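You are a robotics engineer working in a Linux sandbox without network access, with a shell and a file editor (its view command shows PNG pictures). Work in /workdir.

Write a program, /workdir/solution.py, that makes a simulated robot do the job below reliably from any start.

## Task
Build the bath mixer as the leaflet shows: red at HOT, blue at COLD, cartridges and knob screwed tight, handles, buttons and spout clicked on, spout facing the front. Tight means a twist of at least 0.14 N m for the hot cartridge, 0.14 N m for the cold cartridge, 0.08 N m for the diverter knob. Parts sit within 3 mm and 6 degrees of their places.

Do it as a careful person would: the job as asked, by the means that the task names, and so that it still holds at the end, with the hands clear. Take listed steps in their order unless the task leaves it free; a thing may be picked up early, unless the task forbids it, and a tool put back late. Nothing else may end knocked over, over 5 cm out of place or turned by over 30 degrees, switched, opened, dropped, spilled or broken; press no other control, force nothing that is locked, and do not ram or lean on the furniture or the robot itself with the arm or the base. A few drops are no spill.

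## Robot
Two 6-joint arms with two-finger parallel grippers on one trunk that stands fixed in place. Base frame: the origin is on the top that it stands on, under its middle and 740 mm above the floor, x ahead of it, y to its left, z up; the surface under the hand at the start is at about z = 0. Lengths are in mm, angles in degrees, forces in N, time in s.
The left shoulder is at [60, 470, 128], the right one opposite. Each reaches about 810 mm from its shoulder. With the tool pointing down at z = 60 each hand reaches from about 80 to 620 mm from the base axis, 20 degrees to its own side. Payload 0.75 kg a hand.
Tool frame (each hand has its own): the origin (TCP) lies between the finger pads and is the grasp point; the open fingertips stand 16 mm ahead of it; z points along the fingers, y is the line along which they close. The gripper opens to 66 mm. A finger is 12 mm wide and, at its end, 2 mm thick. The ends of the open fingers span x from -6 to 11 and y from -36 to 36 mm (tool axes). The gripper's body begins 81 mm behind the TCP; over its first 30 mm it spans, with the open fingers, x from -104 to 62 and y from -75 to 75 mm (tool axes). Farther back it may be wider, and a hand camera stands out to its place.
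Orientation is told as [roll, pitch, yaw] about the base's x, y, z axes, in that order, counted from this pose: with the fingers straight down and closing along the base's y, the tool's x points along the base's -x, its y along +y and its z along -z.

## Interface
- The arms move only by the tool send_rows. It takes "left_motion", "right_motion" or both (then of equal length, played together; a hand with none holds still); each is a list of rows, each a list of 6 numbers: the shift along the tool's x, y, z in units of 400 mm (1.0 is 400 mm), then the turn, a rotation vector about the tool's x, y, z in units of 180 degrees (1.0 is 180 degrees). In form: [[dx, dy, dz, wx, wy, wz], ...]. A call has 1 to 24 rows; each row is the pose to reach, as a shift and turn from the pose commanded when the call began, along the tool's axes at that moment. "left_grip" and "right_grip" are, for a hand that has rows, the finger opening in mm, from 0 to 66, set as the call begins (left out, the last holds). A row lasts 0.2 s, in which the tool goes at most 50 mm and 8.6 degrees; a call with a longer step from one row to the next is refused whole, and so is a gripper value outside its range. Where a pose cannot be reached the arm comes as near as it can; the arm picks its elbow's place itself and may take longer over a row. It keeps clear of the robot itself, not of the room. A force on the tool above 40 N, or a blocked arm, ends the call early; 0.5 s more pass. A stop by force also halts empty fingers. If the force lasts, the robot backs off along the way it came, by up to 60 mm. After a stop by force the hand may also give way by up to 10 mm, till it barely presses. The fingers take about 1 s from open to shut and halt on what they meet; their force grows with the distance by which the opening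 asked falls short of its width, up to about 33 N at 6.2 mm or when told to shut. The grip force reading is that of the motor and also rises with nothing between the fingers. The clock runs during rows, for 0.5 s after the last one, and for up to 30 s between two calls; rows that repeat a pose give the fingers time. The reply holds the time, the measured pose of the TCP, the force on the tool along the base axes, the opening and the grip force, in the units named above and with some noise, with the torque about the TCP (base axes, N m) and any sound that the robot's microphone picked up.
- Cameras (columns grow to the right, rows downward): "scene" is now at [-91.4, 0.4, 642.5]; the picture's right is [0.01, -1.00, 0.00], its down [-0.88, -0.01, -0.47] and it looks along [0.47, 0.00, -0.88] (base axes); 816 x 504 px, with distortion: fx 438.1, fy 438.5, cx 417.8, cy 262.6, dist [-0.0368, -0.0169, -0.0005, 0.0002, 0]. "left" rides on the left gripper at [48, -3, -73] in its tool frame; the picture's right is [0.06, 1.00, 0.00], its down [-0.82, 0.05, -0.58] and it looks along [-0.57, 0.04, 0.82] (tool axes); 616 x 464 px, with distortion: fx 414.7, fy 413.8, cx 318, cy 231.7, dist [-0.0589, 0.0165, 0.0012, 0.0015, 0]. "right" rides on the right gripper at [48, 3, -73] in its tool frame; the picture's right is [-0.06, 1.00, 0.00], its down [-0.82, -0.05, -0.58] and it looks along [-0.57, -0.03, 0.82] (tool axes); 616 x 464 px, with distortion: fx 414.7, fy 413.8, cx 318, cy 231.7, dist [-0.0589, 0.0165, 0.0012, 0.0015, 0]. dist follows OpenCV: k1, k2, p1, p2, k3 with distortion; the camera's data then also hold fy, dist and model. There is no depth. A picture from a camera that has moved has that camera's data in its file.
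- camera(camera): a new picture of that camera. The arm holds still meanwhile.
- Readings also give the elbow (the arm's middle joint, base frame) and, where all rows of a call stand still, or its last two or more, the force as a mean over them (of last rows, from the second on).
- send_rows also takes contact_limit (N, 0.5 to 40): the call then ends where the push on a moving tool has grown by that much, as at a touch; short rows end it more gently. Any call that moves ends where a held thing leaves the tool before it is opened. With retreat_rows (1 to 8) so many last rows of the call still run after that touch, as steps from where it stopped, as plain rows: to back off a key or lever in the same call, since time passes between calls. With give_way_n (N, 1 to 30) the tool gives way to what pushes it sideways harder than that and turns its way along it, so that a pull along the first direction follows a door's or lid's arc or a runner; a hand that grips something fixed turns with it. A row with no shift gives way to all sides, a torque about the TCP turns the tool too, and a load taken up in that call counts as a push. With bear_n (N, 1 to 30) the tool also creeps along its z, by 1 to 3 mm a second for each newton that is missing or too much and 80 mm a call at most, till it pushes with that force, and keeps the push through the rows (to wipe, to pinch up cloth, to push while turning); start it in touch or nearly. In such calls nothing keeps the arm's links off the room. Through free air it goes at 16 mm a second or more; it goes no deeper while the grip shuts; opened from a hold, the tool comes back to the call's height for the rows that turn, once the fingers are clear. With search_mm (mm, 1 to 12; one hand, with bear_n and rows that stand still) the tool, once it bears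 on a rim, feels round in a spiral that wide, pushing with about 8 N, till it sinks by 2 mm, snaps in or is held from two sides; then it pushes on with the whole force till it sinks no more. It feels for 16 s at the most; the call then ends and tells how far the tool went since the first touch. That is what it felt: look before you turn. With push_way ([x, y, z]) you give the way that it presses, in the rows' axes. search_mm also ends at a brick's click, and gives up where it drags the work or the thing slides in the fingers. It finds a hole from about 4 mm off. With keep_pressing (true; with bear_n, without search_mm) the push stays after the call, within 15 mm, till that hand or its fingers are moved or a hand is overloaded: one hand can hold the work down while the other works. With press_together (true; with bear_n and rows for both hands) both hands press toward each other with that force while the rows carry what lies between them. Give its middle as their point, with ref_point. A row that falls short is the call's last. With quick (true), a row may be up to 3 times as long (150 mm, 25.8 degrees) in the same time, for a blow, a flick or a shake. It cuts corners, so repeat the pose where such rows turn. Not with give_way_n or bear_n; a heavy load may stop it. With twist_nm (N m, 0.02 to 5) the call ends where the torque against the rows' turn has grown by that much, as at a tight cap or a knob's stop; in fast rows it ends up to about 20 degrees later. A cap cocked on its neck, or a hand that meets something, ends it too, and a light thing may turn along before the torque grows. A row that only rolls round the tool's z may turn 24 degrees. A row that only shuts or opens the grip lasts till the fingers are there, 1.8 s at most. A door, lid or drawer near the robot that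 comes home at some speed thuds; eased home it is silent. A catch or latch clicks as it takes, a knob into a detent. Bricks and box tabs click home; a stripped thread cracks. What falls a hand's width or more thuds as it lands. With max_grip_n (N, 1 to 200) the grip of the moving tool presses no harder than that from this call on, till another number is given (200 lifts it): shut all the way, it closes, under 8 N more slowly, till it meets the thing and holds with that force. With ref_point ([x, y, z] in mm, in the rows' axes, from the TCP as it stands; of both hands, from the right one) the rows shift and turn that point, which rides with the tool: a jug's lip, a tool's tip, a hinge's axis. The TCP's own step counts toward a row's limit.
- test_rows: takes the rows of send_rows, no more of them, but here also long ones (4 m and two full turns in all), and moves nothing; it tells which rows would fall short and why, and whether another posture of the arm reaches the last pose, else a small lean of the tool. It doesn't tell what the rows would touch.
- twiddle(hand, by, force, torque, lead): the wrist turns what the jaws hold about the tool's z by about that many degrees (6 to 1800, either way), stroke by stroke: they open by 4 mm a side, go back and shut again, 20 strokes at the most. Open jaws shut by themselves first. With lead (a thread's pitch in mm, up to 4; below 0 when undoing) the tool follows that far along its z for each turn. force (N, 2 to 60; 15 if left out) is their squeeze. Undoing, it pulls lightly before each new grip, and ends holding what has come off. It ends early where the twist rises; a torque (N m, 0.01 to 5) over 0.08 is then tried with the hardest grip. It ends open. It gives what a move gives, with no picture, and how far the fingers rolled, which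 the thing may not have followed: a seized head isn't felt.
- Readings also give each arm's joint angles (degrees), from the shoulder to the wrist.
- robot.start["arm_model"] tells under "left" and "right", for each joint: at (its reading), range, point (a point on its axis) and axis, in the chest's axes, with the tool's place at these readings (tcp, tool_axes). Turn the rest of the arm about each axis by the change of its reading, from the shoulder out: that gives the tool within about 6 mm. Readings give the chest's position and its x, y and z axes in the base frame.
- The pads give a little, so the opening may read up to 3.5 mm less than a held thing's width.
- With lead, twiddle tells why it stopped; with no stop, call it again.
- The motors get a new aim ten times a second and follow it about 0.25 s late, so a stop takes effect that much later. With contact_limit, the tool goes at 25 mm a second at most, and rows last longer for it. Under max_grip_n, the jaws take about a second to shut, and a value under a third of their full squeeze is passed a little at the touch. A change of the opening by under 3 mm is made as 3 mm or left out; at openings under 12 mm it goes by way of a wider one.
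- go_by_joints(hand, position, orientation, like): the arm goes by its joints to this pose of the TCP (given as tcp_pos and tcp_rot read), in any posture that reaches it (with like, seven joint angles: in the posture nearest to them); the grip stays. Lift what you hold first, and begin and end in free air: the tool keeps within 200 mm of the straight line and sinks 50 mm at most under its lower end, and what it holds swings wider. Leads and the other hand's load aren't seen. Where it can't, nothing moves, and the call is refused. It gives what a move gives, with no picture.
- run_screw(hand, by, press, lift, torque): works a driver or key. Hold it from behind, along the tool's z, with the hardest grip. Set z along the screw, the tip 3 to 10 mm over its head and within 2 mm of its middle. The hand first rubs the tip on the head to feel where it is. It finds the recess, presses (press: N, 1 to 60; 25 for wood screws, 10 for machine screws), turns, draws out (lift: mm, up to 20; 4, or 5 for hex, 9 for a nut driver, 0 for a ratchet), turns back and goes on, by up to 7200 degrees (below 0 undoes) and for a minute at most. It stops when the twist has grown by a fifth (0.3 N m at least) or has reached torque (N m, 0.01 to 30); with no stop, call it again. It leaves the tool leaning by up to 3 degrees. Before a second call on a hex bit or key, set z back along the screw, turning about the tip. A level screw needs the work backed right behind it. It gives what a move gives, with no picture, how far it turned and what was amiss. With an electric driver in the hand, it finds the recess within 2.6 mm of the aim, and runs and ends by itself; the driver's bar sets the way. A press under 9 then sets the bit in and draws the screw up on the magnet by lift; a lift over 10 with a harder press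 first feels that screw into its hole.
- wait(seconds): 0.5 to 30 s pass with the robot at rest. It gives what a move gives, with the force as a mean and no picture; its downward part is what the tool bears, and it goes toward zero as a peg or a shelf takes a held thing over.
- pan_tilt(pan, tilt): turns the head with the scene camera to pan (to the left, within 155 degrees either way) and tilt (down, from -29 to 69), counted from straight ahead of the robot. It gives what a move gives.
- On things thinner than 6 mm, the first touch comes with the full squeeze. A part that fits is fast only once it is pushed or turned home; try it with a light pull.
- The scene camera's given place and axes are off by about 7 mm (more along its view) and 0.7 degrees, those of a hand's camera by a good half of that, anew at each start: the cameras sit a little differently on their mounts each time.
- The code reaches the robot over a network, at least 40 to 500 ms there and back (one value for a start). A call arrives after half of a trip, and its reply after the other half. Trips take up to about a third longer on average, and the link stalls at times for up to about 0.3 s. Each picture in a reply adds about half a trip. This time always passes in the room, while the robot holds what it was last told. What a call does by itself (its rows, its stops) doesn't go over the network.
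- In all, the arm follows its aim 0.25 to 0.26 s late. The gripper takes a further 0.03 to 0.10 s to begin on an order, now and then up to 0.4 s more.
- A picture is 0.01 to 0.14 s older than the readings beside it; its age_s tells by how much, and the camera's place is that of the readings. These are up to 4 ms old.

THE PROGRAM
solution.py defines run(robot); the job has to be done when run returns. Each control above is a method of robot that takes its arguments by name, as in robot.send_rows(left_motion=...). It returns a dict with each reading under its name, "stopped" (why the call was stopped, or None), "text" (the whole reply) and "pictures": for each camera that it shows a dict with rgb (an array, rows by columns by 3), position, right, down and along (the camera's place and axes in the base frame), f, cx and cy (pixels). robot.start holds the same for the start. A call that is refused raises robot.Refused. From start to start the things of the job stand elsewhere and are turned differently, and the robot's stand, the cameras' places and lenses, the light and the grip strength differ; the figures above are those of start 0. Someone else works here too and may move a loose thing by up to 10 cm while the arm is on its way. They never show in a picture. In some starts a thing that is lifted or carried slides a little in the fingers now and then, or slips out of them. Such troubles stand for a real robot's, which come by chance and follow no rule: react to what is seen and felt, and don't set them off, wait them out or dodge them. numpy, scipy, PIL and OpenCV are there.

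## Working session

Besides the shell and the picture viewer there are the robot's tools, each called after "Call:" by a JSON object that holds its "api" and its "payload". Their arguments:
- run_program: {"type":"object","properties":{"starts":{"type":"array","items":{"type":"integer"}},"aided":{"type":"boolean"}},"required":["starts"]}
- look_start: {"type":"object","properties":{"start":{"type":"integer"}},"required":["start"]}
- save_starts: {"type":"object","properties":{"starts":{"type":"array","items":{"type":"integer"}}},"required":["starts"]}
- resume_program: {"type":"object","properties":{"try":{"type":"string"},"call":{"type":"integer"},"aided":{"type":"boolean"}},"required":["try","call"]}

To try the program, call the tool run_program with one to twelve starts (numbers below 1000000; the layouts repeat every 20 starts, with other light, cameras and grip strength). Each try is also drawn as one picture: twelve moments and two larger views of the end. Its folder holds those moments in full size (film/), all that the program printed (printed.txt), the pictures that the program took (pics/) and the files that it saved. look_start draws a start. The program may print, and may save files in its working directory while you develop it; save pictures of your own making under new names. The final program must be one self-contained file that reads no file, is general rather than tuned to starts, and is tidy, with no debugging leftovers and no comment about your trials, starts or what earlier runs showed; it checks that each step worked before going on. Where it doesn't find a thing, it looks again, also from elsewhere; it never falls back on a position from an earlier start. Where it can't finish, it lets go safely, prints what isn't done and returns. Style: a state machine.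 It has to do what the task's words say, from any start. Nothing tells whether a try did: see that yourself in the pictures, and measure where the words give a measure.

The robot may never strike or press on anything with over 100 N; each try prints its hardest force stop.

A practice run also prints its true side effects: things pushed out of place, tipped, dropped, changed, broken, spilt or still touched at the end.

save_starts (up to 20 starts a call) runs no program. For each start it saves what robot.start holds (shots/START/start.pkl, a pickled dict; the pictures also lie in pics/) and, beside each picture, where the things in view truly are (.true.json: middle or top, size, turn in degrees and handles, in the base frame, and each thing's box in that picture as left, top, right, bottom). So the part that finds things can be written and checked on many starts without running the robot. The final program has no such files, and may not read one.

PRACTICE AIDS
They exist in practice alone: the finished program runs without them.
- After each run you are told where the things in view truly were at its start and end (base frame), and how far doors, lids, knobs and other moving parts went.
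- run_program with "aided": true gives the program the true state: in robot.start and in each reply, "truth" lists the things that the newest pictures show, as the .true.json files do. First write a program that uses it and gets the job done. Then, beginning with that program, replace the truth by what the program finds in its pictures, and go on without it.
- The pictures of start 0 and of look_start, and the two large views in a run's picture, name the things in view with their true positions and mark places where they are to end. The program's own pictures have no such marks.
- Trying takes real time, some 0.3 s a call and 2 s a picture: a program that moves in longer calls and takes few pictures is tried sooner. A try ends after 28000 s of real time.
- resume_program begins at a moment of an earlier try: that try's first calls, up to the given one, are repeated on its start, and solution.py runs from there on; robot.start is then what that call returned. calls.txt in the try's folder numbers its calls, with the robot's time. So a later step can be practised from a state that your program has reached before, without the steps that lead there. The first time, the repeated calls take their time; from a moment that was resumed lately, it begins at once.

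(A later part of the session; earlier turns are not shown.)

View /workdir/pics/b.png

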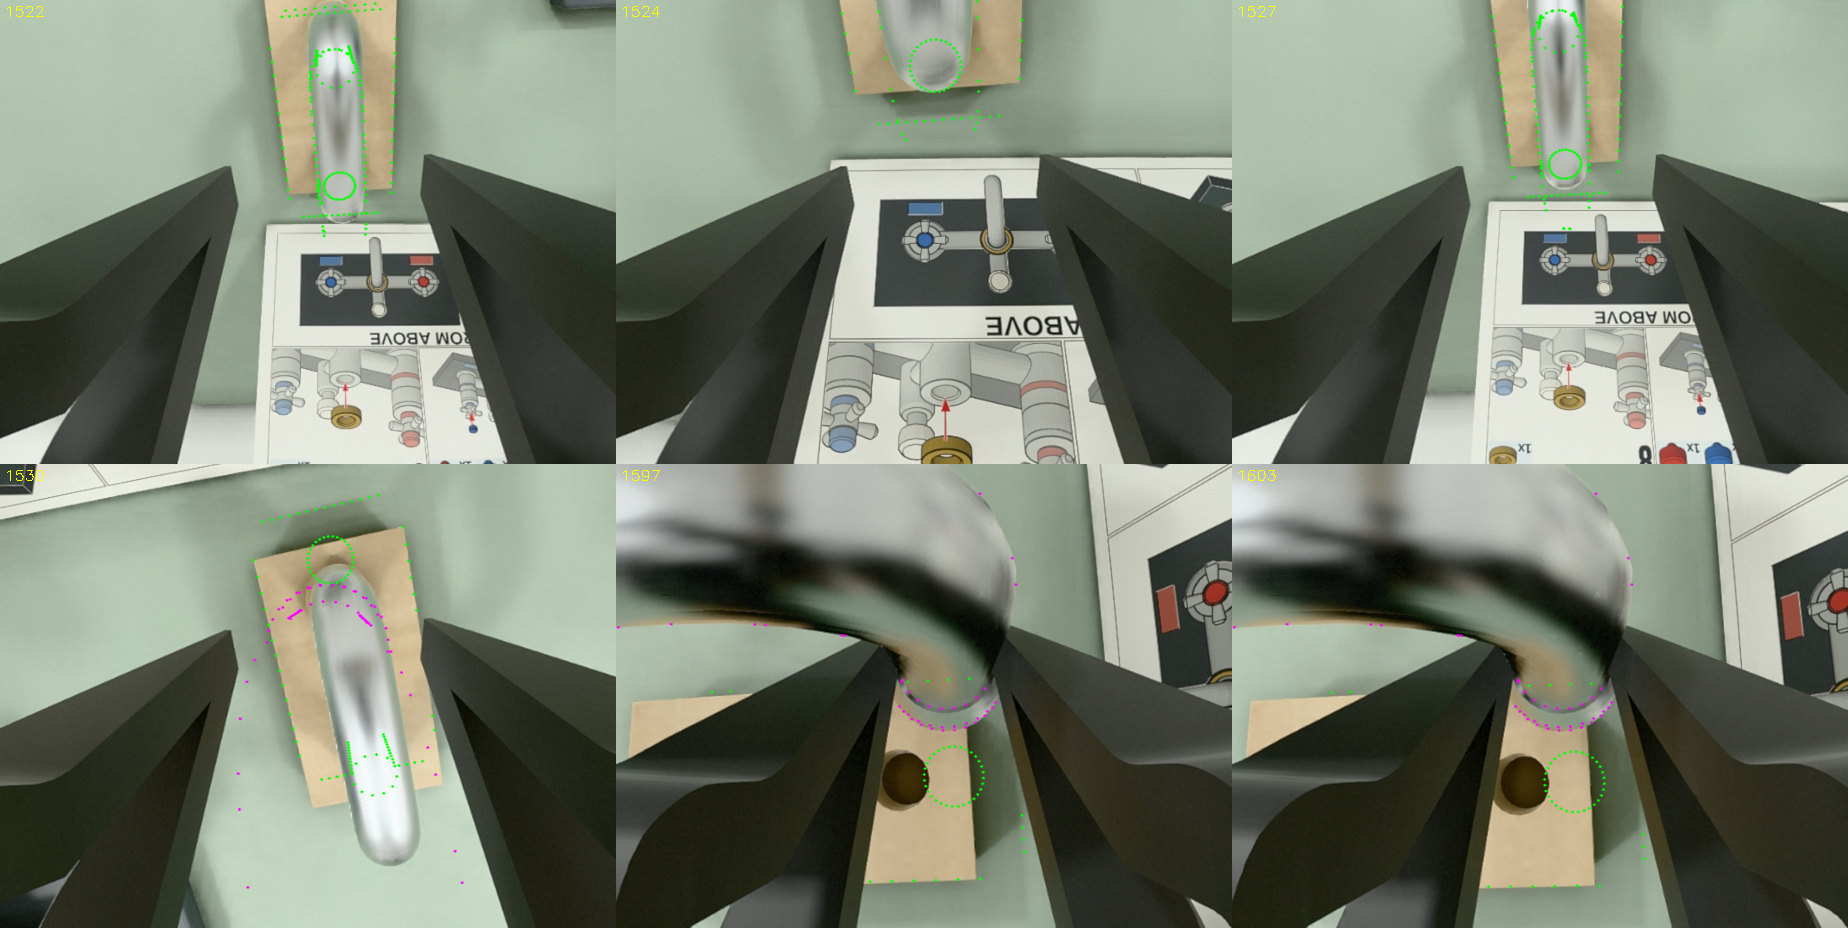

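View /workdir/pics/a.png

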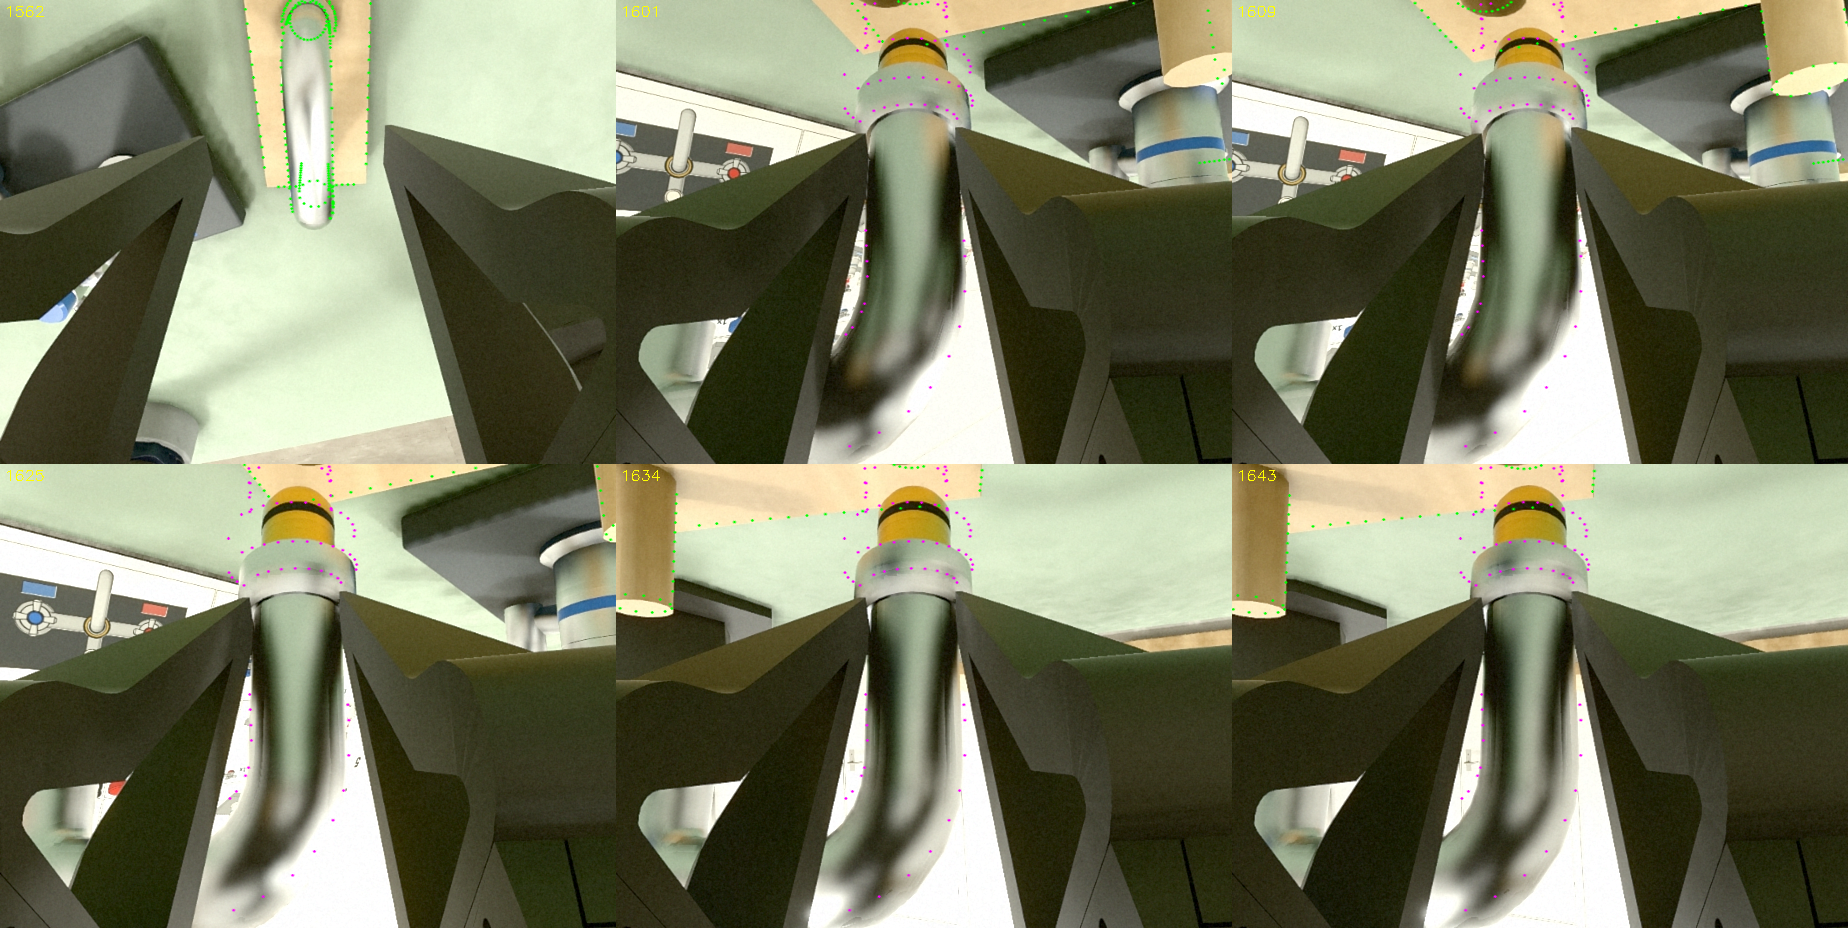

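```bash
cd /workdir/dev; grep " table " ../runs/045_start11/dev.txt | sed -E 's/^([0-9]+) table.*(blo[0-9]+\([-0-9,]+\)) (blo[0-9]+\([-0-9,]+\)).*(spo[0-9]+\([-0-9,T]+\)).*/\1 \3 \4/' | awk '{k=$2 $3; if(k!=l)print; l=k}' | cut -c1-250 | head; for r in ../runs/04[0-4]_start* ../runs/03[5-9]_start*; do [ -f $r/dev.txt ] && echo $(basename $r) $(grep -m1 " table " $r/dev.txt | grep -o "blo[0-9]*([-0-9,]*)\|spo[0-9]*([-0-9,T]*)" | tail -2) $(awk '/-- APPROACH spout/{f=1} f&&/ seen /{print $3,$4,$7; n++; if(n==4) exit}' $r/dev.txt | tr -d '[' | tr '\n' '|'); done; cat t17.py
```

```text
22 blo58(496,-433) spo41(539,-433)
995 blo58(496,-431) spo41(539,-433)
1547 blo58(511,-431) spo41(579,-411,T92)
1600 table [383.0 -153.0 -0.0] blo76(469,197) blo58(511,-431) MISSING
042_start2 blo69(357,-314) spo56(393,-333)
043_start2 blo69(357,-314) spo56(393,-333)
044_start75 blo46(475,-299) spo51(515,-312) -3.7 3.7 0.66|-4.1 4.4 0.70|1.0 -1.5 0.50|0.6 -1.2 0.63|
044_start76 blo60(448,-336) spo30(489,-329) -4.4 3.0 0.57|-3.9 3.0 0.86|3.0 0.2 0.49|1.9 -0.1 0.76|
044_start77 blo51(493,-330) spo42(535,-332) 0.8 -2.1 0.58|0.3 -1.9 0.71|1.3 -0.1 0.54|1.1 -0.1 0.65|
044_start78 blo71(403,-285) spo60(438,-305) -1.2 1.9 0.52|-1.0 -0.2 0.66|1.2 -2.1 0.46|0.7 -1.8 0.64|
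044_start79 blo34(447,-349) spo36(489,-358) -5.2 1.3 0.54|-4.6 2.0 0.71|4.0 -1.1 0.49|3.3 -1.8 0.55|
044_start80 blo43(319,-323) spo42(359,-337) -0.5 0.9 0.59|0.7 1.7 0.80|1.2 -1.4 0.52|0.6 -0.7 0.65|
044_start81 blo73(405,266) spo52(470,-452,T92) -1.0 2.9 0.81|-0.3 0.5 0.66|-1.7 6.8 0.47|-0.1 -5.7 0.58|
044_start82 blo64(348,-326) spo59(385,-347) -2.4 3.9 0.53|-2.5 5.2 0.67|1.0 -1.2 0.45|1.5 -1.4 0.66|
044_start83 blo51(332,-276) spo39(373,-269) -1.3 1.8 0.52|-0.7 2.6 0.77|0.4 -0.5 0.50|0.3 -0.5 0.69|
044_start84 blo57(437,-337) spo34(479,-328) -1.5 3.0 0.50|-2.9 3.7 0.81|1.4 0.1 0.53|1.4 -0.5 0.69|
044_start85 blo67(361,419) spo49(479,-155,T92) 0.2 -0.5 0.82|-1.3 -1.0 0.75|-1.6 0.7 0.58|2.9 -0.7 0.63|
044_start87 blo84(466,-377) blo62(414,194) -4.2 -3.7 0.72|-3.3 1.1 0.79|-0.5 -2.3 0.66|-1.7 -8.4 0.41|
035_start60 blo44(331,-322) spo53(369,-337) -1.5 0.4 0.48|0.0 0.8 0.78|1.7 -1.1 0.48|1.2 -0.9 0.65|
035_start61 blo76(388,266) spo42(462,-450,T92) -0.6 3.1 0.75|0.2 0.1 0.64|-2.3 4.5 0.52|1.7 -2.5 0.42|
035_start62 blo71(366,-307) spo59(403,-327) 0.1 0.9 0.55|0.7 2.0 0.75|1.0 -1.1 0.49|0.9 -1.1 0.42|
035_start63 blo51(327,-270) spo41(368,-262) -1.7 3.2 0.62|-1.8 3.4 0.82|1.5 -0.6 0.54|3.3 -0.6 0.56|
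035_start64 blo53(437,-337) spo32(479,-328)
035_start65 blo73(372,421) spo48(483,-156,T93)
035_start66 blo46(392,-350) spo38(433,-357) -0.9 0.2 0.47|-0.2 1.4 0.80|1.7 -0.3 0.44|1.1 0.1 0.72|
035_start67 blo64(399,204) spo36(521,-424,T92) 0.8 -1.4 0.76|-0.4 -1.5 0.67|
035_start68 blo57(367,-258) spo37(407,-246) 0.2 3.0 0.50|-0.8 3.6 0.62|-0.3 0.0 0.47|1.5 0.1 0.60|
035_start69 blo55(450,-339) spo34(493,-338) -6.1 1.3 0.45|-5.6 2.5 0.76|3.1 0.7 0.50|1.1 0.2 0.74|
035_start70 blo55(421,-320) spo58(458,-340) -1.6 1.5 0.53|-1.2 1.4 0.67|-0.5 0.1 0.47|-0.4 -0.4 0.72|
035_start74 blo57(490,-285) spo40(532,-279) -0.7 0.7 0.56|-1.7 1.3 0.69|1.4 -0.4 0.52|2.0 -0.2 0.64|
036_start0 blo44(327,-334) spo44(366,-347)
036_start10 blo47(414,-304) spo43(459,-328)
036_start2 blo69(357,-314) spo56(393,-333)
036_start4 blo53(422,-329) spo34(463,-321)
036_start6 blo55(380,-357) spo34(421,-363)
036_start8 blo55(376,-247) spo35(415,-236)
037_start6 blo55(380,-357) spo34(421,-363) -1.8 -1.1 0.55|-1.7 -0.5 0.78|-0.9 0.9 0.47|-0.2 0.9 0.72|
038_start0 blo44(327,-334) spo44(366,-347)
039_start2 blo69(357,-314) spo56(393,-333)
from dv import *
import sys
NAMES={'valve seat':SEAT,'valve shroud':SHROUD,'spout collar':COLLAR,'cartridge':CARTRIDGE,'cross handle':HANDLE,'index button':BUTTON,'bath spout':SPOUT,'diverter knob':KNOB,'cartridge block':CARTRIDGE_BLOCK,'spout block':SPOUT_BLOCK}
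_st=pickle.load(open("/workdir/shots/0/start.pkl","rb")); ARMS=[Arm(Fake(_st),h) for h in ("left","right")]
def kind(t): return NAMES.get(t['name'].replace('hot ','').replace('cold ',''))
def alltrue(i):
    seen={}
    for c in('scene','left','right'):
        for t in json.load(open(f'/workdir/shots/{i}/pics/000_{c}.true.json'))['things']: seen[(t['name'],tuple(t['centre']))]=t
    return list(seen.values())
def mid(t): return t.pose(t.shape.hull.min(0)/2+t.shape.hull.max(0)/2)
def table_of(v):
    b=find_body(v,body_outline).pose; v.pose=v.pose.shifted(-b.p*Z); T=Table(ARMS); T.body=Pose.upright(b.p*[1,1,0],b.yaw)
    T.note_leaflet(v); T.survey(v); return T
def report(i,v):
    t0=time.time(); T=table_of(v); TT=alltrue(i%20); off=T.body.p-[round((T.body.p[0]-20)/50)*50+20,round(T.body.p[1]/50)*50,0]; o=[]
    for t in sorted(T.loose,key=lambda t:list(STOCK).index(t.shape)):
        C=[(norm((mid(t)-off-c['centre'])[:2]),c['name']) for c in TT if kind(c) is t.shape]; d,n=min(C or [(99,'')])
        bad='' if t.shape.marked is None or (t.redness>=max(x.redness for x in T.loose if x.shape is t.shape))==n.startswith('hot') else '?'
        o.append(f"{t.shape.name.split()[-1][:3]}{t.score*100:.0f}/{d:.0f}{'!' if d>15 else ''}{bad}")
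    print(i,'L' if T.leaflet else '-',' '.join(o),'MISS',[s.name for s in STOCK if T.missing(s)],'%.0fs'%(time.time()-t0))
    return T
if __name__=='__main__':
  for i in map(int,sys.argv[1:]): report(i,scene(i))
```

```bash
cd /workdir/dev; cat src/20_vision.py
```

```text
# ---------------------------------------------------------------- pictures and outline fitting

DIRECTIONS = 12
PAD = 200       # blurred edge maps have this border, so that outlines may slide out of the picture


def ramp(values, low, high):
    return np.clip((values - low) / (high - low), 0, 1)


def table_colour(rgb):
    """The colour of the green table top in a picture that shows a fair part of it."""
    pixels = rgb.reshape(-1, 3)[::7] + 1.0
    pixels = pixels[pixels[:, 1] > 45]
    red, blue = np.log(pixels[:, [0, 2]] / pixels[:, 1:2]).T
    plain = (red < 0.15) & (np.abs(blue + 0.2) < 0.45)
    pixels, tint = pixels[plain], (red + blue)[plain]
    level = np.percentile(tint, 15)
    for _ in range(4):
        level = np.median(tint[np.abs(tint - level) < 0.07])
    return np.median(pixels[np.abs(tint - level) < 0.07], axis=0)


class View:
    """A picture with the pose of its camera (x right, y down, z along)."""

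    def __init__(self, picture, table=None):
        self.rgb = np.asarray(picture["rgb"])
        self.height, self.width = self.rgb.shape[:2]
        self.smooth = cv2.GaussianBlur(self.rgb.astype(np.float32), (0, 0), 0.8)
        axes = np.array([picture["right"], picture["down"], picture["along"]], float).T
        self.pose = Pose(picture["position"], orthonormal(axes))
        self.focal = np.array([picture["f"], picture.get("fy", picture["f"])], float)
        self.centre = np.array([picture["cx"], picture["cy"]], float) - 0.5
        self.dist = np.array(picture.get("dist", np.zeros(5)), float)
        self.clear = np.ones((self.height, self.width), bool)
        self.table = table_colour(self.smooth) if table is None else table
        self.screens = []       # what stands between the camera and the table
        self._paints, self._energy = None, {}

    @property
    def eye(self):
        return self.pose.p

    def project(self, points):
        local = (np.asarray(points, float) - self.pose.p) @ self.pose.R
        depth = np.maximum(local[..., 2], 1.0)
        x, y = np.clip(local[..., 0] / depth, -1.6, 1.6), np.clip(local[..., 1] / depth, -1.6, 1.6)
        r2 = np.minimum(x * x + y * y, 2.0)
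        k1, k2, p1, p2, k3 = self.dist
        radial = 1 + r2 * (k1 + r2 * (k2 + r2 * k3))
        bent = [x * radial + 2 * p1 * x * y + p2 * (r2 + 2 * x * x),
                y * radial + p1 * (r2 + 2 * y * y) + 2 * p2 * x * y]
        return np.stack(bent, -1) * self.focal + self.centre

    def rays(self, pixels):
        flat = (np.array(pixels, float).reshape(-1, 1, 2) - self.centre) / self.focal
        if not len(flat):
            return np.zeros((0, 3))
        flat = cv2.undistortPoints(flat, np.eye(3), self.dist).reshape(-1, 2)
        return np.c_[flat, np.ones(len(flat))] @ self.pose.R.T

    def on_level(self, pixels, z):
        """Where the rays of these pixels meet the level z."""
        rays = self.rays(pixels)
        return self.eye + rays * ((z - self.eye[2]) / np.minimum(rays[:, 2], -1e-3))[:, None]

    def scale(self, point):
        """Pixels to a mm at that point."""
        return self.focal[0] / max((point - self.eye) @ self.pose.R[:, 2], 20.0)

    def shows(self, pixels, margin=3):
        inside = ((pixels > margin) & (pixels < np.array([self.width, self.height]) - 1 - margin)).all(1)
        column, row = np.round(pixels[inside]).astype(int).T
        inside[inside] = self.clear[row, column]
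        return inside

    def paints(self):
        """For each paint a map, from 0 to 1, of how well the pixels match it."""
        if self._paints is None:
            ratio = np.log((self.smooth + 8) / (self.table + 8)).astype(np.float32)
            light, red, blue = ratio[..., 1], ratio[..., 0] - ratio[..., 1], ratio[..., 2] - ratio[..., 1]
            lit = ramp(ratio.max(2), -1.5, -1.0)
            plain = ramp(np.hypot(red - 0.1, blue - 0.1), 0.16, 0.09)
            self._paints = {
                "table": ramp(np.hypot(red, 0.7 * blue + 0.01), 0.1, 0.05) * lit,
                "black": ramp(ratio.max(2), -0.8, -1.3),
                "chrome": plain * ramp(red + blue, 0.04, 0.13) * ramp(light, -1.7, -1.2),
                "white": plain * ramp(red + blue, 0.04, 0.12) * ramp(light, -0.1, 0.2),
                "brass": ramp(blue, -0.35, -0.6) * ramp(red, 0.1, 0.2) * ramp(red, 0.85, 0.65) * lit,
                "wood": ramp(np.hypot(red - 0.32, 0.6 * (blue + 0.22)), 0.2, 0.12) * lit,
                "red": ramp(red + 0.35 * np.minimum(blue, 0), 0.35, 0.6) * lit,
                "blue": ramp(blue - red, 0.2, 0.45) * ramp(blue, 0.1, 0.25) * ramp(ratio[..., 2], -1.6, -1.1)}
            self._paints["coloured"] = np.maximum(self._paints["red"], self._paints["blue"])
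        return self._paints

    def match(self, paint, points):
        """How well those of the points that are in view match a paint."""
        pixels = self.project(points).reshape(-1, 2)
        column, row = np.round(pixels[self.shows(pixels, 1)]).astype(int).T
        return self.paints()[paint][row, column]

    def sample(self, paint, points):
        """A paint's map at a two-way array of points; 0 out of view."""
        pixels = self.project(points).astype(np.float32)
        return cv2.remap(self.paints()[paint], pixels, None, cv2.INTER_LINEAR)

    def without(self, solids):
        """The view with these solids blotted out; the larger they are, the wider the margin."""
        covered = np.zeros((self.height, self.width), np.uint8)
        for solid in solids:
            points = solid.skin()
            points = points[(points - self.eye) @ self.pose.R[:, 2] > 30]
            if len(points):
                hull = cv2.convexHull(np.round(self.project(points)).astype(np.int32))
                cv2.fillConvexPoly(covered, hull, 1)
                cv2.polylines(covered, [hull], True, 1, 1 + int((4 + solid.bound / 28) * self.scale(points.mean(0))))
        self.paints(), self.energy()
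        rest = copy.copy(self)
        rest.clear = self.clear & (covered == 0)
        return rest

    def peaks(self, paint, blur):
        """The pixels where a paint is denser than around them, best first."""
        cover = self.paints()[paint] * self.clear
        density = cv2.GaussianBlur(cover, (0, 0), blur) - cv2.GaussianBlur(cover, (0, 0), 3 * blur)
        rows, columns = np.nonzero((density >= cv2.dilate(density, np.ones((2 * int(blur) + 3,) * 2)))
                                   & (density > 0.07))
        return np.c_[columns, rows][np.argsort(-density[rows, columns])]

    def extent(self, paint, pixel):
        """About how many pixels wide the patch of a paint is that a pixel lies in."""
        painted = self.paints()[paint] > 0.6
        _, labels, sizes, _ = cv2.connectedComponentsWithStats(painted.astype(np.uint8))
        label = labels[int(pixel[1]), int(pixel[0])]
        return np.sqrt(sizes[label, cv2.CC_STAT_AREA]) if label else 0.0

    def patches(self, paint, least=4):
        """The middle pixels of the patches of a paint."""
        _, _, sizes, middles = cv2.connectedComponentsWithStats((self.paints()[paint] > 0.5).astype(np.uint8))
        return middles[1:][sizes[1:, cv2.CC_STAT_AREA] >= least]

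    def trace(self, curve):
        """The pixels of a curve and its normals there."""
        pixels = self.project(curve[:, :3])
        along = self.project(curve[:, :3] + 0.1 * curve[:, 3:]) - pixels
        along /= np.linalg.norm(along, axis=1)[:, None] + 1e-12
        return pixels, np.c_[along[:, 1], -along[:, 0]]

    def energy(self, blur=0.0):
        """For each direction a map, from 0 to 1, of how clearly an edge runs across it."""
        if blur not in self._energy and blur:
            self._energy[blur] = [np.pad(cv2.GaussianBlur(m, (0, 0), blur), PAD) for m in self.energy()]
        elif blur not in self._energy:
            gx, gy = cv2.Sobel(self.smooth, -1, 1, 0) / 8, cv2.Sobel(self.smooth, -1, 0, 1) / 8
            xx, xy, yy = [cv2.transform(m, np.ones((1, 3)) / 3) for m in (gx * gx, gx * gy, gy * gy)]
            maps = []
            for a in np.arange(DIRECTIONS) * np.pi / DIRECTIONS:
                c, s = float(np.cos(a)), float(np.sin(a))
                across = np.maximum(xx * c * c + 2 * xy * c * s + yy * s * s, 0)
                edge = np.maximum(np.sqrt(across) - 2 * np.sqrt(np.maximum(xx + yy - across, 0)) - 0.5, 0)
                maps.append(edge / (edge + 3) * self.clear)
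            self._energy[blur] = maps
        return self._energy[blur]

    def nearest_edges(self, pixels, normals, reach):
        """The offset along each normal to the likeliest edge within reach, and its strength."""
        steps = np.arange(-reach - 1, reach + 1.01, 0.5)
        along = np.c_[-normals[:, 1], normals[:, 0]]
        profile = 0
        for aside in (-1, 0, 1):
            at = (pixels + aside * along)[:, None] + steps[None, :, None] * normals[:, None]
            profile = profile + cv2.remap(self.smooth, at.astype(np.float32), None, cv2.INTER_CUBIC,
                                          borderMode=cv2.BORDER_REPLICATE) / 3
        slope = np.sqrt(((profile[:, 2:] - profile[:, :-2]) ** 2).mean(2))
        before, here, after = slope[:, :-2], slope[:, 1:-1], slope[:, 2:]
        steps = steps[2:-2]
        peaks = here * ((here >= before) & (here > after))
        merit = peaks / (peaks + 4) * np.exp(-0.5 * (steps / (0.7 * reach)) ** 2)
        best = np.arange(len(pixels)), merit.argmax(1)
        bend = np.minimum(before[best] - 2 * here[best] + after[best], -1e-6)
        return steps[best[1]] + np.clip(0.25 * (before[best] - after[best]) / bend, -0.5, 0.5), peaks[best]


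@dataclass
class Fit:
    """A fitted pose, the pixels and normals of its outline, which of them lie on edges, and how firm it is."""
    pose: Pose
    pixels: np.ndarray = field(default_factory=lambda: np.zeros((0, 2)))
    normals: np.ndarray = field(default_factory=lambda: np.zeros((0, 2)))
    hits: np.ndarray = field(default_factory=lambda: np.zeros(0, bool))
    information: np.ndarray = None

    @property
    def count(self):
        return len(self.hits)

    @property
    def support(self):
        return float(self.hits.sum() / max(self.count, 1))

    def support_beyond(self, other):
        """The support of those parts of the outline that the other fit does not have too."""
        offsets = self.pixels[:, None] - other.pixels
        shared = ((np.abs((offsets * self.normals[:, None]).sum(2)) < 1.5) & (np.linalg.norm(offsets, axis=2) < 13)
                  & (np.abs(self.normals @ other.normals.T) > 0.9)).any(1)
        return (self.hits[~shared].sum() + 2) / (np.sum(~shared) + 4)


def direction_bins(normals):
    return np.round(np.arctan2(normals[:, 1], normals[:, 0]) * DIRECTIONS / np.pi).astype(int) % DIRECTIONS


def outline_at(view, outline, pose, screens=()):
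    return seen_past(placed(outline(pose.inv()(view.eye)), pose), screens, view.eye)


def search(view, outline, guesses, reach, screens=(), blur=1.5, keep=1, level=False):
    """Slides each guessed pose up to reach pixels over the picture; gives the best poses.

    They keep their distance from the camera or, with level, their height.
    """
    reach = min(int(reach), PAD // 2)
    size, maps = 2 * reach + 1, view.energy(blur)
    offsets = np.arange(-reach, reach + 1) / (reach + 1e-9)
    favour = 1 - 0.08 * (offsets[:, None] ** 2 + offsets[None] ** 2)
    found = []
    for guess in guesses:
        curve = outline_at(view, outline, guess, screens)
        pixels, normals = view.trace(curve)
        near = ((pixels > -reach) & (pixels < np.array([view.width, view.height]) - 1 + reach)).all(1)
        if near.sum() < 8:
            continue
        score = np.zeros((size, size), np.float32)
        for (u, v), k in zip(np.round(pixels[near]).astype(int) + PAD - reach, direction_bins(normals[near])):
            score += maps[k][v:v + size, u:u + size]
        score *= favour / len(curve)
        middle = curve[near, :3].mean(0)
        depth = (middle - view.eye) @ view.pose.R[:, 2]
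        for _ in range(keep):
            v, u = np.unravel_index(score.argmax(), score.shape)
            pixel = view.project(middle) + [u - reach, v - reach]
            there = view.on_level(pixel, middle[2])[0] if level else view.eye + view.rays(pixel)[0] * depth
            found.append((float(score[v, u]), guess.shifted(there - middle)))
            score[max(v - 8, 0):v + 9, max(u - 8, 0):u + 9] = 0
    return [pose for _, pose in sorted(found, key=lambda item: -item[0])[:keep]]


def refine(view, outline, pose, shift, turn, screens=(), reaches=(5, 3, 2), prior=None, pivot=None):
    """Pulls an outline onto the nearest edges.

    shift and turn tell how far the pose may be off the prior, along and about the axes of the
    view's frame; it turns about the pivot.
    """
    prior = prior or pose
    anchor = np.zeros(3) if pivot is None else prior.inv()(pivot)
    stiffness = 1 / np.r_[np.broadcast_to(shift, 3), np.broadcast_to(turn, 3)].clip(1e-3) ** 2
    fit = Fit(pose)
    for reach in reaches:
        curve = outline_at(view, outline, pose, screens)
        pixels, normals = view.trace(curve)
        shown = view.shows(pixels)
        if shown.sum() < 8:
            return Fit(pose)
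        points, pixels, normals = pose.inv()(curve[shown, :3]), pixels[shown], normals[shown]
        offsets, strength = view.nearest_edges(pixels, normals, reach)
        edges = pixels + offsets[:, None] * normals
        for _ in range(3):
            world, centre = pose(points), pose(anchor)
            now = view.project(world)
            miss = ((now - edges) * normals).sum(1)
            slope = np.stack([((view.project(world + 0.01 * axis) - now) * normals).sum(1) / 0.01
                              for axis in (X, Y, Z)], 1)
            jacobian = np.c_[slope, np.radians(np.cross(world - centre, slope))]
            weight = (strength > 2) * strength / (strength + 3) / (1 + (miss / (reach / 4)) ** 2)
            information = jacobian.T @ (jacobian * weight[:, None])
            drift = np.r_[centre - prior(anchor), rotation_vector(pose.R @ prior.R.T)]
            step = -np.linalg.solve(information + np.diag(stiffness),
                                    jacobian.T @ (miss * weight) + stiffness * drift)
            pose = pose.turned(rotation(step[3:]), centre).shifted(step[:3])
        column, row = np.round(edges).astype(int).clip(0, [view.width - 1, view.height - 1]).T
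        clarity = np.array([view.energy()[k][v, u] for k, v, u in zip(direction_bins(normals), row, column)])
        fit = Fit(pose, now, normals, (np.abs(miss) < 1.0) & (clarity > 0.25), information)
    return fit


def nearer_and_farther(view, poses, depths):
    return [pose.shifted(unit(pose.p - view.eye) * depth) for pose in poses for depth in depths]
```

```bash
cd /workdir/dev; cat src/60_planning.py; cat t33.py; ls -d ../runs/*start{11,31,51,71} 2>/dev/null
```

```text
# ---------------------------------------------------------------- planning

PAD_MIDDLE = 12.0       # the jaws bear on a part this far ahead of the TCP
HANDY_SPOT = np.array([200, 0, 0])      # in easy reach of both arms
EASY_COST = 10.0        # a plan with no more awkwardness than this is taken at once
RELAY_COST = 14.0       # setting a part down on the way is worth this much awkwardness


def seated(shape, axes, slide=0.0):
    """The tool's pose in a part's frame, when it has these axes and the part sits well between its pads."""
    return Pose((shape.tips + TIPS - PAD_MIDDLE + slide) * Z, axes) @ Pose([-shape.seat, 0, -PAD_MIDDLE])


def grasp(shape, yaw, lean, slide=0.0):
    """A grip in which the tool leans about the line along which the jaws close."""
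    return seated(shape, rotation(yaw * Z) @ DOWN @ rotation(lean * Y), slide)


def grasp_yaws(thing):
    shape = thing.shape
    if 20 < thing.pose.tilt < 160 and shape is not HANDLE:
        level = heading(np.cross(Z, thing.pose.R.T @ Z)) - 90
        return [level, level + 180]
    if shape is SPOUT:
        return [shape.jaws + offset for offset in (0, -9, 9)]
    return shape.jaws + np.arange(0, 360, shape.period or 15)


def stages(thing):
    """The tilts at which a thing may be set down, best first. A hand can tip it by little more than 90 degrees."""
    return [90, 180] if thing.pose.tilt > 120 else [0, 8, thing.pose.tilt] if thing.fallen else [0]


def holds(thing, tilt):
    """The leans and slides of the grips in which a thing may be brought to that tilt, best first."""
    now = thing.pose.tilt if thing.fallen else 0
    leans = [lean for lean in range(-175, 181, 5) if max(abs(abs(lean) - now), abs(abs(lean) - tilt)) < 56]
    ideal = 0 if thing.shape is HANDLE and tilt < 20 else (now + tilt) / 2      # the spokes leave little room to lean
    slides = (-5, -7) if now > 120 else (0, 12, 24) if thing.shape is SPOUT and now else (0,)
    return [(lean, slide) for slide in slides for lean in sorted(leans, key=lambda lean: abs(abs(lean) - ideal))[:15]]


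def opening(shape):
    return min(shape.width + 20, OPEN)


def backed_off(arm, thing, tool):
    """The tool drawn back till the fingertips are clear of the thing, leaning as the arm's reach demands."""
    local = tool.inv()(thing.pose(thing.shape.hull))
    between = local[np.abs(local[:, 0]) < 30, 2]
    back = max(TIPS - between.min(initial=TIPS) + HOVER, 0)
    tool = tool @ Pose(-back * Z)
    axis = unit(np.cross(Z, arm.chain.shoulder - tool.p))
    leaning = (tool.turned(rotation(lean * axis), tool(TIPS * Z)) for lean in np.arange(0, back / 6, 1.5))
    return next((pose for pose in leaning if arm.reaches(pose)), tool)


def aloft(arm, pose, level, radius=1e3):
    """The pose raised to that level and drawn toward the shoulder till it is within reach and radius."""
    pose = pose.shifted(max(level - pose.p[2], 0) * Z)
    inward = (arm.chain.shoulder - pose.p) * [1, 1, 0]
    for drawn in np.arange(max(norm(inward) - radius, 0), max(norm(inward) - 200, 1), 8):
        if arm.reaches(pose.shifted(unit(inward) * drawn)):
            return pose.shifted(unit(inward) * drawn)
    return pose


def overlook(arm, thing, grip):
    """An upright pose that has the whole thing in the camera's view: turned like that grip, or else outward."""
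    axes, points = (thing.pose @ grip).R, thing.pose(thing.shape.hull)
    level = points[:, 2].max() + 60 + thing.shape.span / 3
    outward = rotation(heading(thing.middle - arm.chain.shoulder) * Z) @ DOWN
    for axes in (turn_onto(axes[:, 2], -Z) @ axes, outward):
        overhang = max(((points - thing.middle) @ axes[:, 0]).max() - 25, 0)
        pose = Pose(thing.middle * [1, 1, 0] + overhang * axes[:, 0] + level * Z, axes)
        if arm.reaches(pose):
            break
    return aloft(arm, pose, level)


def awkwardness(arm, poses, gap, solids):
    """How near the arm comes to its limits and to other things at these poses; inf if too near."""
    joints = np.array([arm.joints(pose) for pose in poses])
    if not all(arm.allows(q) for q in joints) or abs(joints[0, 5]) > 163:
        return np.inf
    room = np.min([arm.room(q, gap, solids) for q in joints[:2]], axis=0)
    if room.min() < 0.5:
        return np.inf
    crowding = np.maximum(12 - room[1:], 0)
    return (0.1 * (crowding ** 2).max() + np.abs(joints[0, 5]) / 70 + max(40 - joints[:, 2].min(), 0) / 3
            + max(joints[:, 2].max() - 148, 0) / 2 + max(joints[:, 4].max() - 110, 0) / 3)


@dataclass
class Plan:
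    """How to move a thing: grip is the tool in its frame, target its pose when it is down."""
    arm: Arm
    thing: Thing
    grip: Pose
    target: Pose
    cost: float
    step: Step = None       # none if it only goes to another place on the table
    gap: float = 0.0        # the opening of the jaws, if they only drag it


def cheapest(plans):
    return min((plan for plan in plans if plan and plan.cost < np.inf), key=lambda plan: plan.cost, default=None)


class Planner:
    """Chooses the arm, the grip and the way for moving one thing."""

    def __init__(self, table, arms):
        self.table, self.arms = table, arms

    def lift(self, thing):
        """How far a thing has to go straight up before it is free."""
        plumb = thing.middle * [1, 1, 0] + np.arange(0, 160, 2)[:, None] * Z
        under = np.min([solid.distance(plumb) for solid in self.table.solids(thing)], axis=0) < 2
        return max(plumb[under, 2].max() - thing.pose(thing.shape.hull)[:, 2].min(), 0) + 12

    def pick_cost(self, arm, thing, grip, pose):
        tool, there = pose @ grip, Thing(thing.shape, pose)
        poses = [tool, backed_off(arm, there, tool), tool.shifted(28 * Z)]
        return awkwardness(arm, poses, opening(thing.shape), self.table.solids(thing) + there.solids)

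    def put_cost(self, arm, thing, grip, target, rise):
        tool, there = target.shifted(1.5 * Z) @ grip, Thing(thing.shape, target)
        poses = [tool, backed_off(arm, there, tool), tool.shifted(rise * Z)]
        return awkwardness(arm, poses, thing.shape.width + 14, self.table.solids(thing))

    def best_pick(self, arm, thing, lean, slide=0.0):
        grips = [grasp(thing.shape, yaw, lean, slide) for yaw in grasp_yaws(thing)]
        return min(((self.pick_cost(arm, thing, grip, thing.pose), grip) for grip in grips), key=lambda pair: pair[0])

    def fitting(self, arm, thing, grip, step, cost=0.0):
        """The best of the equal ways in which a part in this grip can go onto the body."""
        plans = []
        for yaw in np.arange(0, 360, thing.shape.period if step.clicks and thing.shape.period else 20):
            target = self.table.body @ Pose.upright([*step.at, step.rest], yaw)
            put = self.put_cost(arm, thing, grip, target, step.over + HOVER - step.rest)
            # The camera, which looks along the tool's -x, is best turned to the middle of the body.
            put += 2 + 2 * (target @ grip).R[:, 0] @ unit((self.table.body([*PORTS["hub"], step.rest]) - target.p))
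            if step.twist:
                put += max(arm.joints(target @ grip)[5] + 20, 0) / 40
            plans.append(Plan(arm, thing, grip, target, cost + put, step))
        return cheapest(plans)

    def finishes(self, step, thing, picked):
        """The best plan to mount a part, either picked where it is or as if it stood at hand."""
        shape, best = thing.shape, None
        for lean in sorted(range(-16, 17, 2), key=abs):
            price = abs(lean) * (2.0 if step.twist or shape is HANDLE else 0.7)
            for arm in self.arms:
                pick, grip = self.best_pick(arm, thing, lean) if picked else (0, grasp(shape, shape.jaws, lean))
                if price + pick < (best.cost if best else np.inf):
                    best = cheapest([best, self.fitting(arm, thing, grip, step, price + pick)])
        return best

    def mounting(self, step, thing):
        """The plan that brings a part onto the body or, failing that, to a better place."""
        finish = self.finishes(step, thing, False)
        direct = None if thing.fallen else self.finishes(step, thing, True)
        patience = np.inf if thing.shape is SPOUT else RELAY_COST * (1 + 2 * thing.moves)
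        if not finish or direct and direct.cost < finish.cost + patience:
            return direct
        best = None
        for tilt, price in zip(stages(thing), (0, 2, 8)):
            for hold in holds(thing, tilt):
                for arm in self.arms:
                    cost, grip = self.best_pick(arm, thing, *hold)
                    if price + cost + 1 < (best.cost if best else np.inf):
                        relay = self.relay(arm, thing, grip, tilt, None if thing.fallen else finish, price + cost)
                        best = cheapest([best, relay])
                if best and (best.cost < EASY_COST or not thing.fallen):
                    return best
        return best or direct

    def relay(self, arm, thing, grip, tilt, finish=None, cost=0.0):
        """Sets a part down at that tilt, for the arm of the finishing plan or else for the same arm."""
        if thing.shape is SPOUT and tilt < 20:
            return self.nesting(arm, thing, grip, cost)
        jaws = grip.R[:, 1]
        lie = rotation(np.copysign(tilt, np.cross(Z, grip.R[:, 2]) @ jaws) * jaws)
        spots = [spot for spot in self.free_spots(thing, finish.target.p * [1, 1, 0] if finish else thing.middle)
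                 if all(norm((spot - a.chain.shoulder)[:2]) < 545 for a in (arm, finish.arm if finish else arm))]
        best = None
        for rank, spot in enumerate(spots[:12] + spots[12:140:8]):
            price = cost + rank / 2 + (self.handiness(finish, spot) if finish else 0)
            for yaw in np.arange(0, 360, 30) if price < np.inf else ():
                there = Thing(thing.shape, thing.shape.resting(rotation(yaw * Z) @ lie).shifted(spot))
                total = price + self.put_cost(arm, thing, grip, there.pose, 20)
                if total < (best.cost if best else np.inf) and not finish:
                    total += self.next_pick_cost(arm, thing, there)
                best = cheapest([best, Plan(arm, thing, grip, there.pose, total)])
            if best and best.cost < cost + 10:
                break
        return best

    def nesting(self, arm, thing, grip, cost):
        """Stands the spout in its block, if possible with its outlet on the post."""
        plans = []
        for block in self.table.all_of(SPOUT_BLOCK):
            others = self.table.solids(block)[1:] if thing in self.table.carried else self.table.assembly()
            for yaw in np.arange(-180, 180, 15):
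                target = block.pose @ Pose.upright([*NESTING.at, NESTING.rest], yaw)
                if gaps(target(SPOUT.hull), others).min() > 15:
                    put = self.put_cost(arm, thing, grip, target, NESTING.over + HOVER) + 8 * (yaw != 0)
                    plans.append(Plan(arm, thing, grip, target, cost + put, NESTING))
        return cheapest(plans)

    def free_spots(self, thing, near):
        """Places on the table with room for a thing and a hand, those on its way first."""
        spots = np.mgrid[110:520:20, -400:401:20, 10:11].reshape(3, -1).T.astype(float)
        room = np.min([solid.distance(spots) for solid in self.table.solids(thing)[1:]], axis=0) - thing.shape.span / 2
        spots, room = spots[room > 22] * [1, 1, 0], room[room > 22]
        way = np.linalg.norm(spots - thing.pose.p, axis=1) / 2 + np.linalg.norm(spots - near, axis=1)
        return spots[np.argsort(way + 4 * np.maximum(50 - room, 0))]

    def handiness(self, finish, spot):
        """What it would cost to pick the thing from that spot for the finishing plan."""
        return min(self.pick_cost(finish.arm, finish.thing, finish.grip, Pose.upright(spot, yaw))
                   for yaw in np.arange(0, 360, 30))

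    def next_pick_cost(self, arm, thing, there):
        """What it would cost to pick the thing from there for its next stage."""
        lean, slide = holds(there, stages(there)[0])[0] if there.shape is not HANDLE else (there.pose.tilt / 2, 0)
        return min(self.pick_cost(arm, thing, grasp(thing.shape, yaw, sign * lean, slide), there.pose)
                   for yaw in grasp_yaws(there)[::1 + len(grasp_yaws(there)) // 8] for sign in (1, -1))

    def dragging(self, thing):
        """The plan that draws a thing away from what it lies against, by whatever part of it the jaws have room for."""
        solids, points = self.table.solids(thing), np.vstack([solid.skin(5) for solid in thing.solids])

        def crowding(way):
            shortfall = [np.maximum(20 - gaps(points + share * way, solids[1:]), 0) for share in (0.3, 0.6, 1)]
            return np.sum(np.square(shortfall)) / 20 + norm(thing.middle + way - HANDY_SPOT)

        way, plans = min(corners(12, 45, 0), key=crowding), []
        for solid in thing.solids[::1 + len(thing.solids) // 6]:
            for yaw, lean in ((yaw, lean) for yaw in range(0, 360, 15) for lean in (0, -30, 30)):
                tips = Pose([*solid.middle[:2], max(solid.middle[2] - 7, points[:, 2].min() + 4)],
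                            rotation(yaw * Z) @ DOWN @ rotation(lean * Y))
                local = tips.inv()(points)
                across = local[np.abs(local[:, 0]) < 8, 1]
                tool = tips @ Pose([-3.4, (across.min() + across.max()) / 2, -TIPS])
                gap = min(np.ptp(across) + 11, OPEN)
                for arm in self.arms:
                    cost = gap / 8 + abs(lean) / 5 + awkwardness(arm, [tool, tool @ Pose(-40 * Z)], gap,
                                                                 solids + thing.solids)
                    if cost < np.inf:
                        cost += awkwardness(arm, [tool.shifted(way), tool.shifted(way + 30 * Z)], gap, solids)
                    plans.append(Plan(arm, thing, thing.pose.inv() @ tool, thing.pose.shifted(way), cost, gap=gap))
        return cheapest(plans)


def route(arm, goal, solids, load=None):
    """Legs of joint paths to the goal: up, across and down, as low as is safe. None if there is no way."""
    start, ends = arm.tool, [arm.q, arm.joints(goal)]
    end_room = [arm.room(q, arm.gap, solids, load).min() for q in ends]
    best = np.inf, None
    for level, radius in [(level, 1e3) for level in (0, 100, 135, 170, 205, 240)] + [(240, 380), (280, 280)]:
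        up, over = aloft(arm, start, level, radius), aloft(arm, goal, level, radius)
        first, last = arm.joints(up), arm.joints(over)
        count = int(np.max(np.abs(last - first) * np.maximum(LEVER, 2)) / 26) + 1
        legs = [arm.straight(start, up), list(np.linspace(first, last, count + 1)[1:]), arm.straight(over, goal)]
        path = [q for leg in legs for q in leg]
        if not np.all((np.array(path) > JOINT_LOW - 4) & (np.array(path) < JOINT_HIGH + 2)):
            continue
        shortfall = 0.0
        for q in path:
            room = arm.room(q, arm.gap, solids, load).min()
            wanted = min([26] + [ease + 0.3 * norm((q - end) * LEVER) for ease, end in zip(end_room, ends)])
            shortfall += max(wanted - room, 0) ** 2 if room > min(2, *end_room) - 1 else np.inf
        if shortfall + level / 10 < best[0]:
            moving = [norm(up.p - start.p) > 3, True, norm(over.p - goal.p) > 3]
            best = shortfall + level / 10, [leg for leg, moves in zip(legs, moving) if moves]
        if shortfall < 4:
            break
    return best[1]
"""regression: APPROACH / GRASP looks of logged runs with the present update()"""
from hv import *
import io, multiprocessing as mp
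def one(run):
    L=load(run); n0=int(open(run+'/dev.txt').readline().split()[0]); out=[]
    old={int(l.split()[0]):l.split(']')[1].split() for l in open(run+'/dev.txt') if ' seen [' in l}
    fs=sorted(glob.glob(run+'/ck/*.ck'),key=lambda f:(int(os.path.basename(f).split('_')[0]),os.path.getmtime(f)))
    for f,g in zip(fs,fs[1:]):
        st=os.path.basename(f).split('_',1)[1][:-3]
        if st not in sys.argv[2].split(','): continue
        job,_=dev_load(f,None); k=int(os.path.basename(f).split('_')[0])+1; th=job.thing
        if len(sys.argv)>3 and not any(a in th.shape.name for a in sys.argv[3].split(',')): continue
        while k-n0<len(L) and L[k-n0][0]!='camera': k+=1
        if k not in old or k>int(os.path.basename(g).split('_')[0]): continue
        a,v=hand_view(L,job,k,n0); lib._DEV['file']=s=io.StringIO(); t0=th.pose.tilt; t=time.time()
        ok=job.table.update(v,th,22 if st=='APPROACH' else 6); lines=s.getvalue().splitlines()
        nxt=dev_load(g,None)[0]
        seen=[l for l in lines if ' seen ' in l][-1].split(']')[1].split(); lies=[l.split('lies ')[1] for l in lines if ' lies ' in l]
        out.append(dict(run=run[-11:],k=k,st=st,name=th.shape.name,ok=ok,t0=t0,t1=th.pose.tilt,old=float(old[k][1]),new=float(seen[1]),lies=lies[-1] if lies else '',d=th.pose.p-nxt.thing.pose.p,dt=time.time()-t))
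    return out
if __name__=='__main__':
    runs=sorted(r for p in sys.argv[1].split(',') for r in glob.glob('/workdir/runs/'+p+'*') if glob.glob(r+'/log*.pkl'))
    res=[o for r in mp.Pool(2).map(one,runs,1) for o in r]; pickle.dump(res,open('reg.pkl','wb'))
    for key in sorted({(o['st'],o['name']) for o in res}):
        g=[o for o in res if (o['st'],o['name'])==key and o['old']>.45]
        if not g: continue
        marg=[float(o['lies'].split()[1])-max([float(x.split(':')[1]) for x in o['lies'].split()[2:] if abs(float(x.split(':')[0])-o['t0'])>15] or [0]) for o in g if o['lies']]
        print(*key,len(g),'old',np.percentile([o['old'] for o in g],[0,50]),'new',np.percentile([o['new'] for o in g],[0,50]),'d',np.median([o['d'] for o in g],0),'margin',np.percentile(marg or [0],[0,10,50]),'dt %.1f'%np.mean([o['dt'] for o in g]))
    for o in res:
        if o['ok']!=(o['old']>.45) or abs(o['t0']-o['t1'])>15: print(o['run'],o['k'],o['st'],o['name'],o['ok'],o['old'],o['new'],o['lies'])
../runs/007_start11
../runs/008_start11
../runs/032_start51
../runs/040_start71
../runs/045_start11
```

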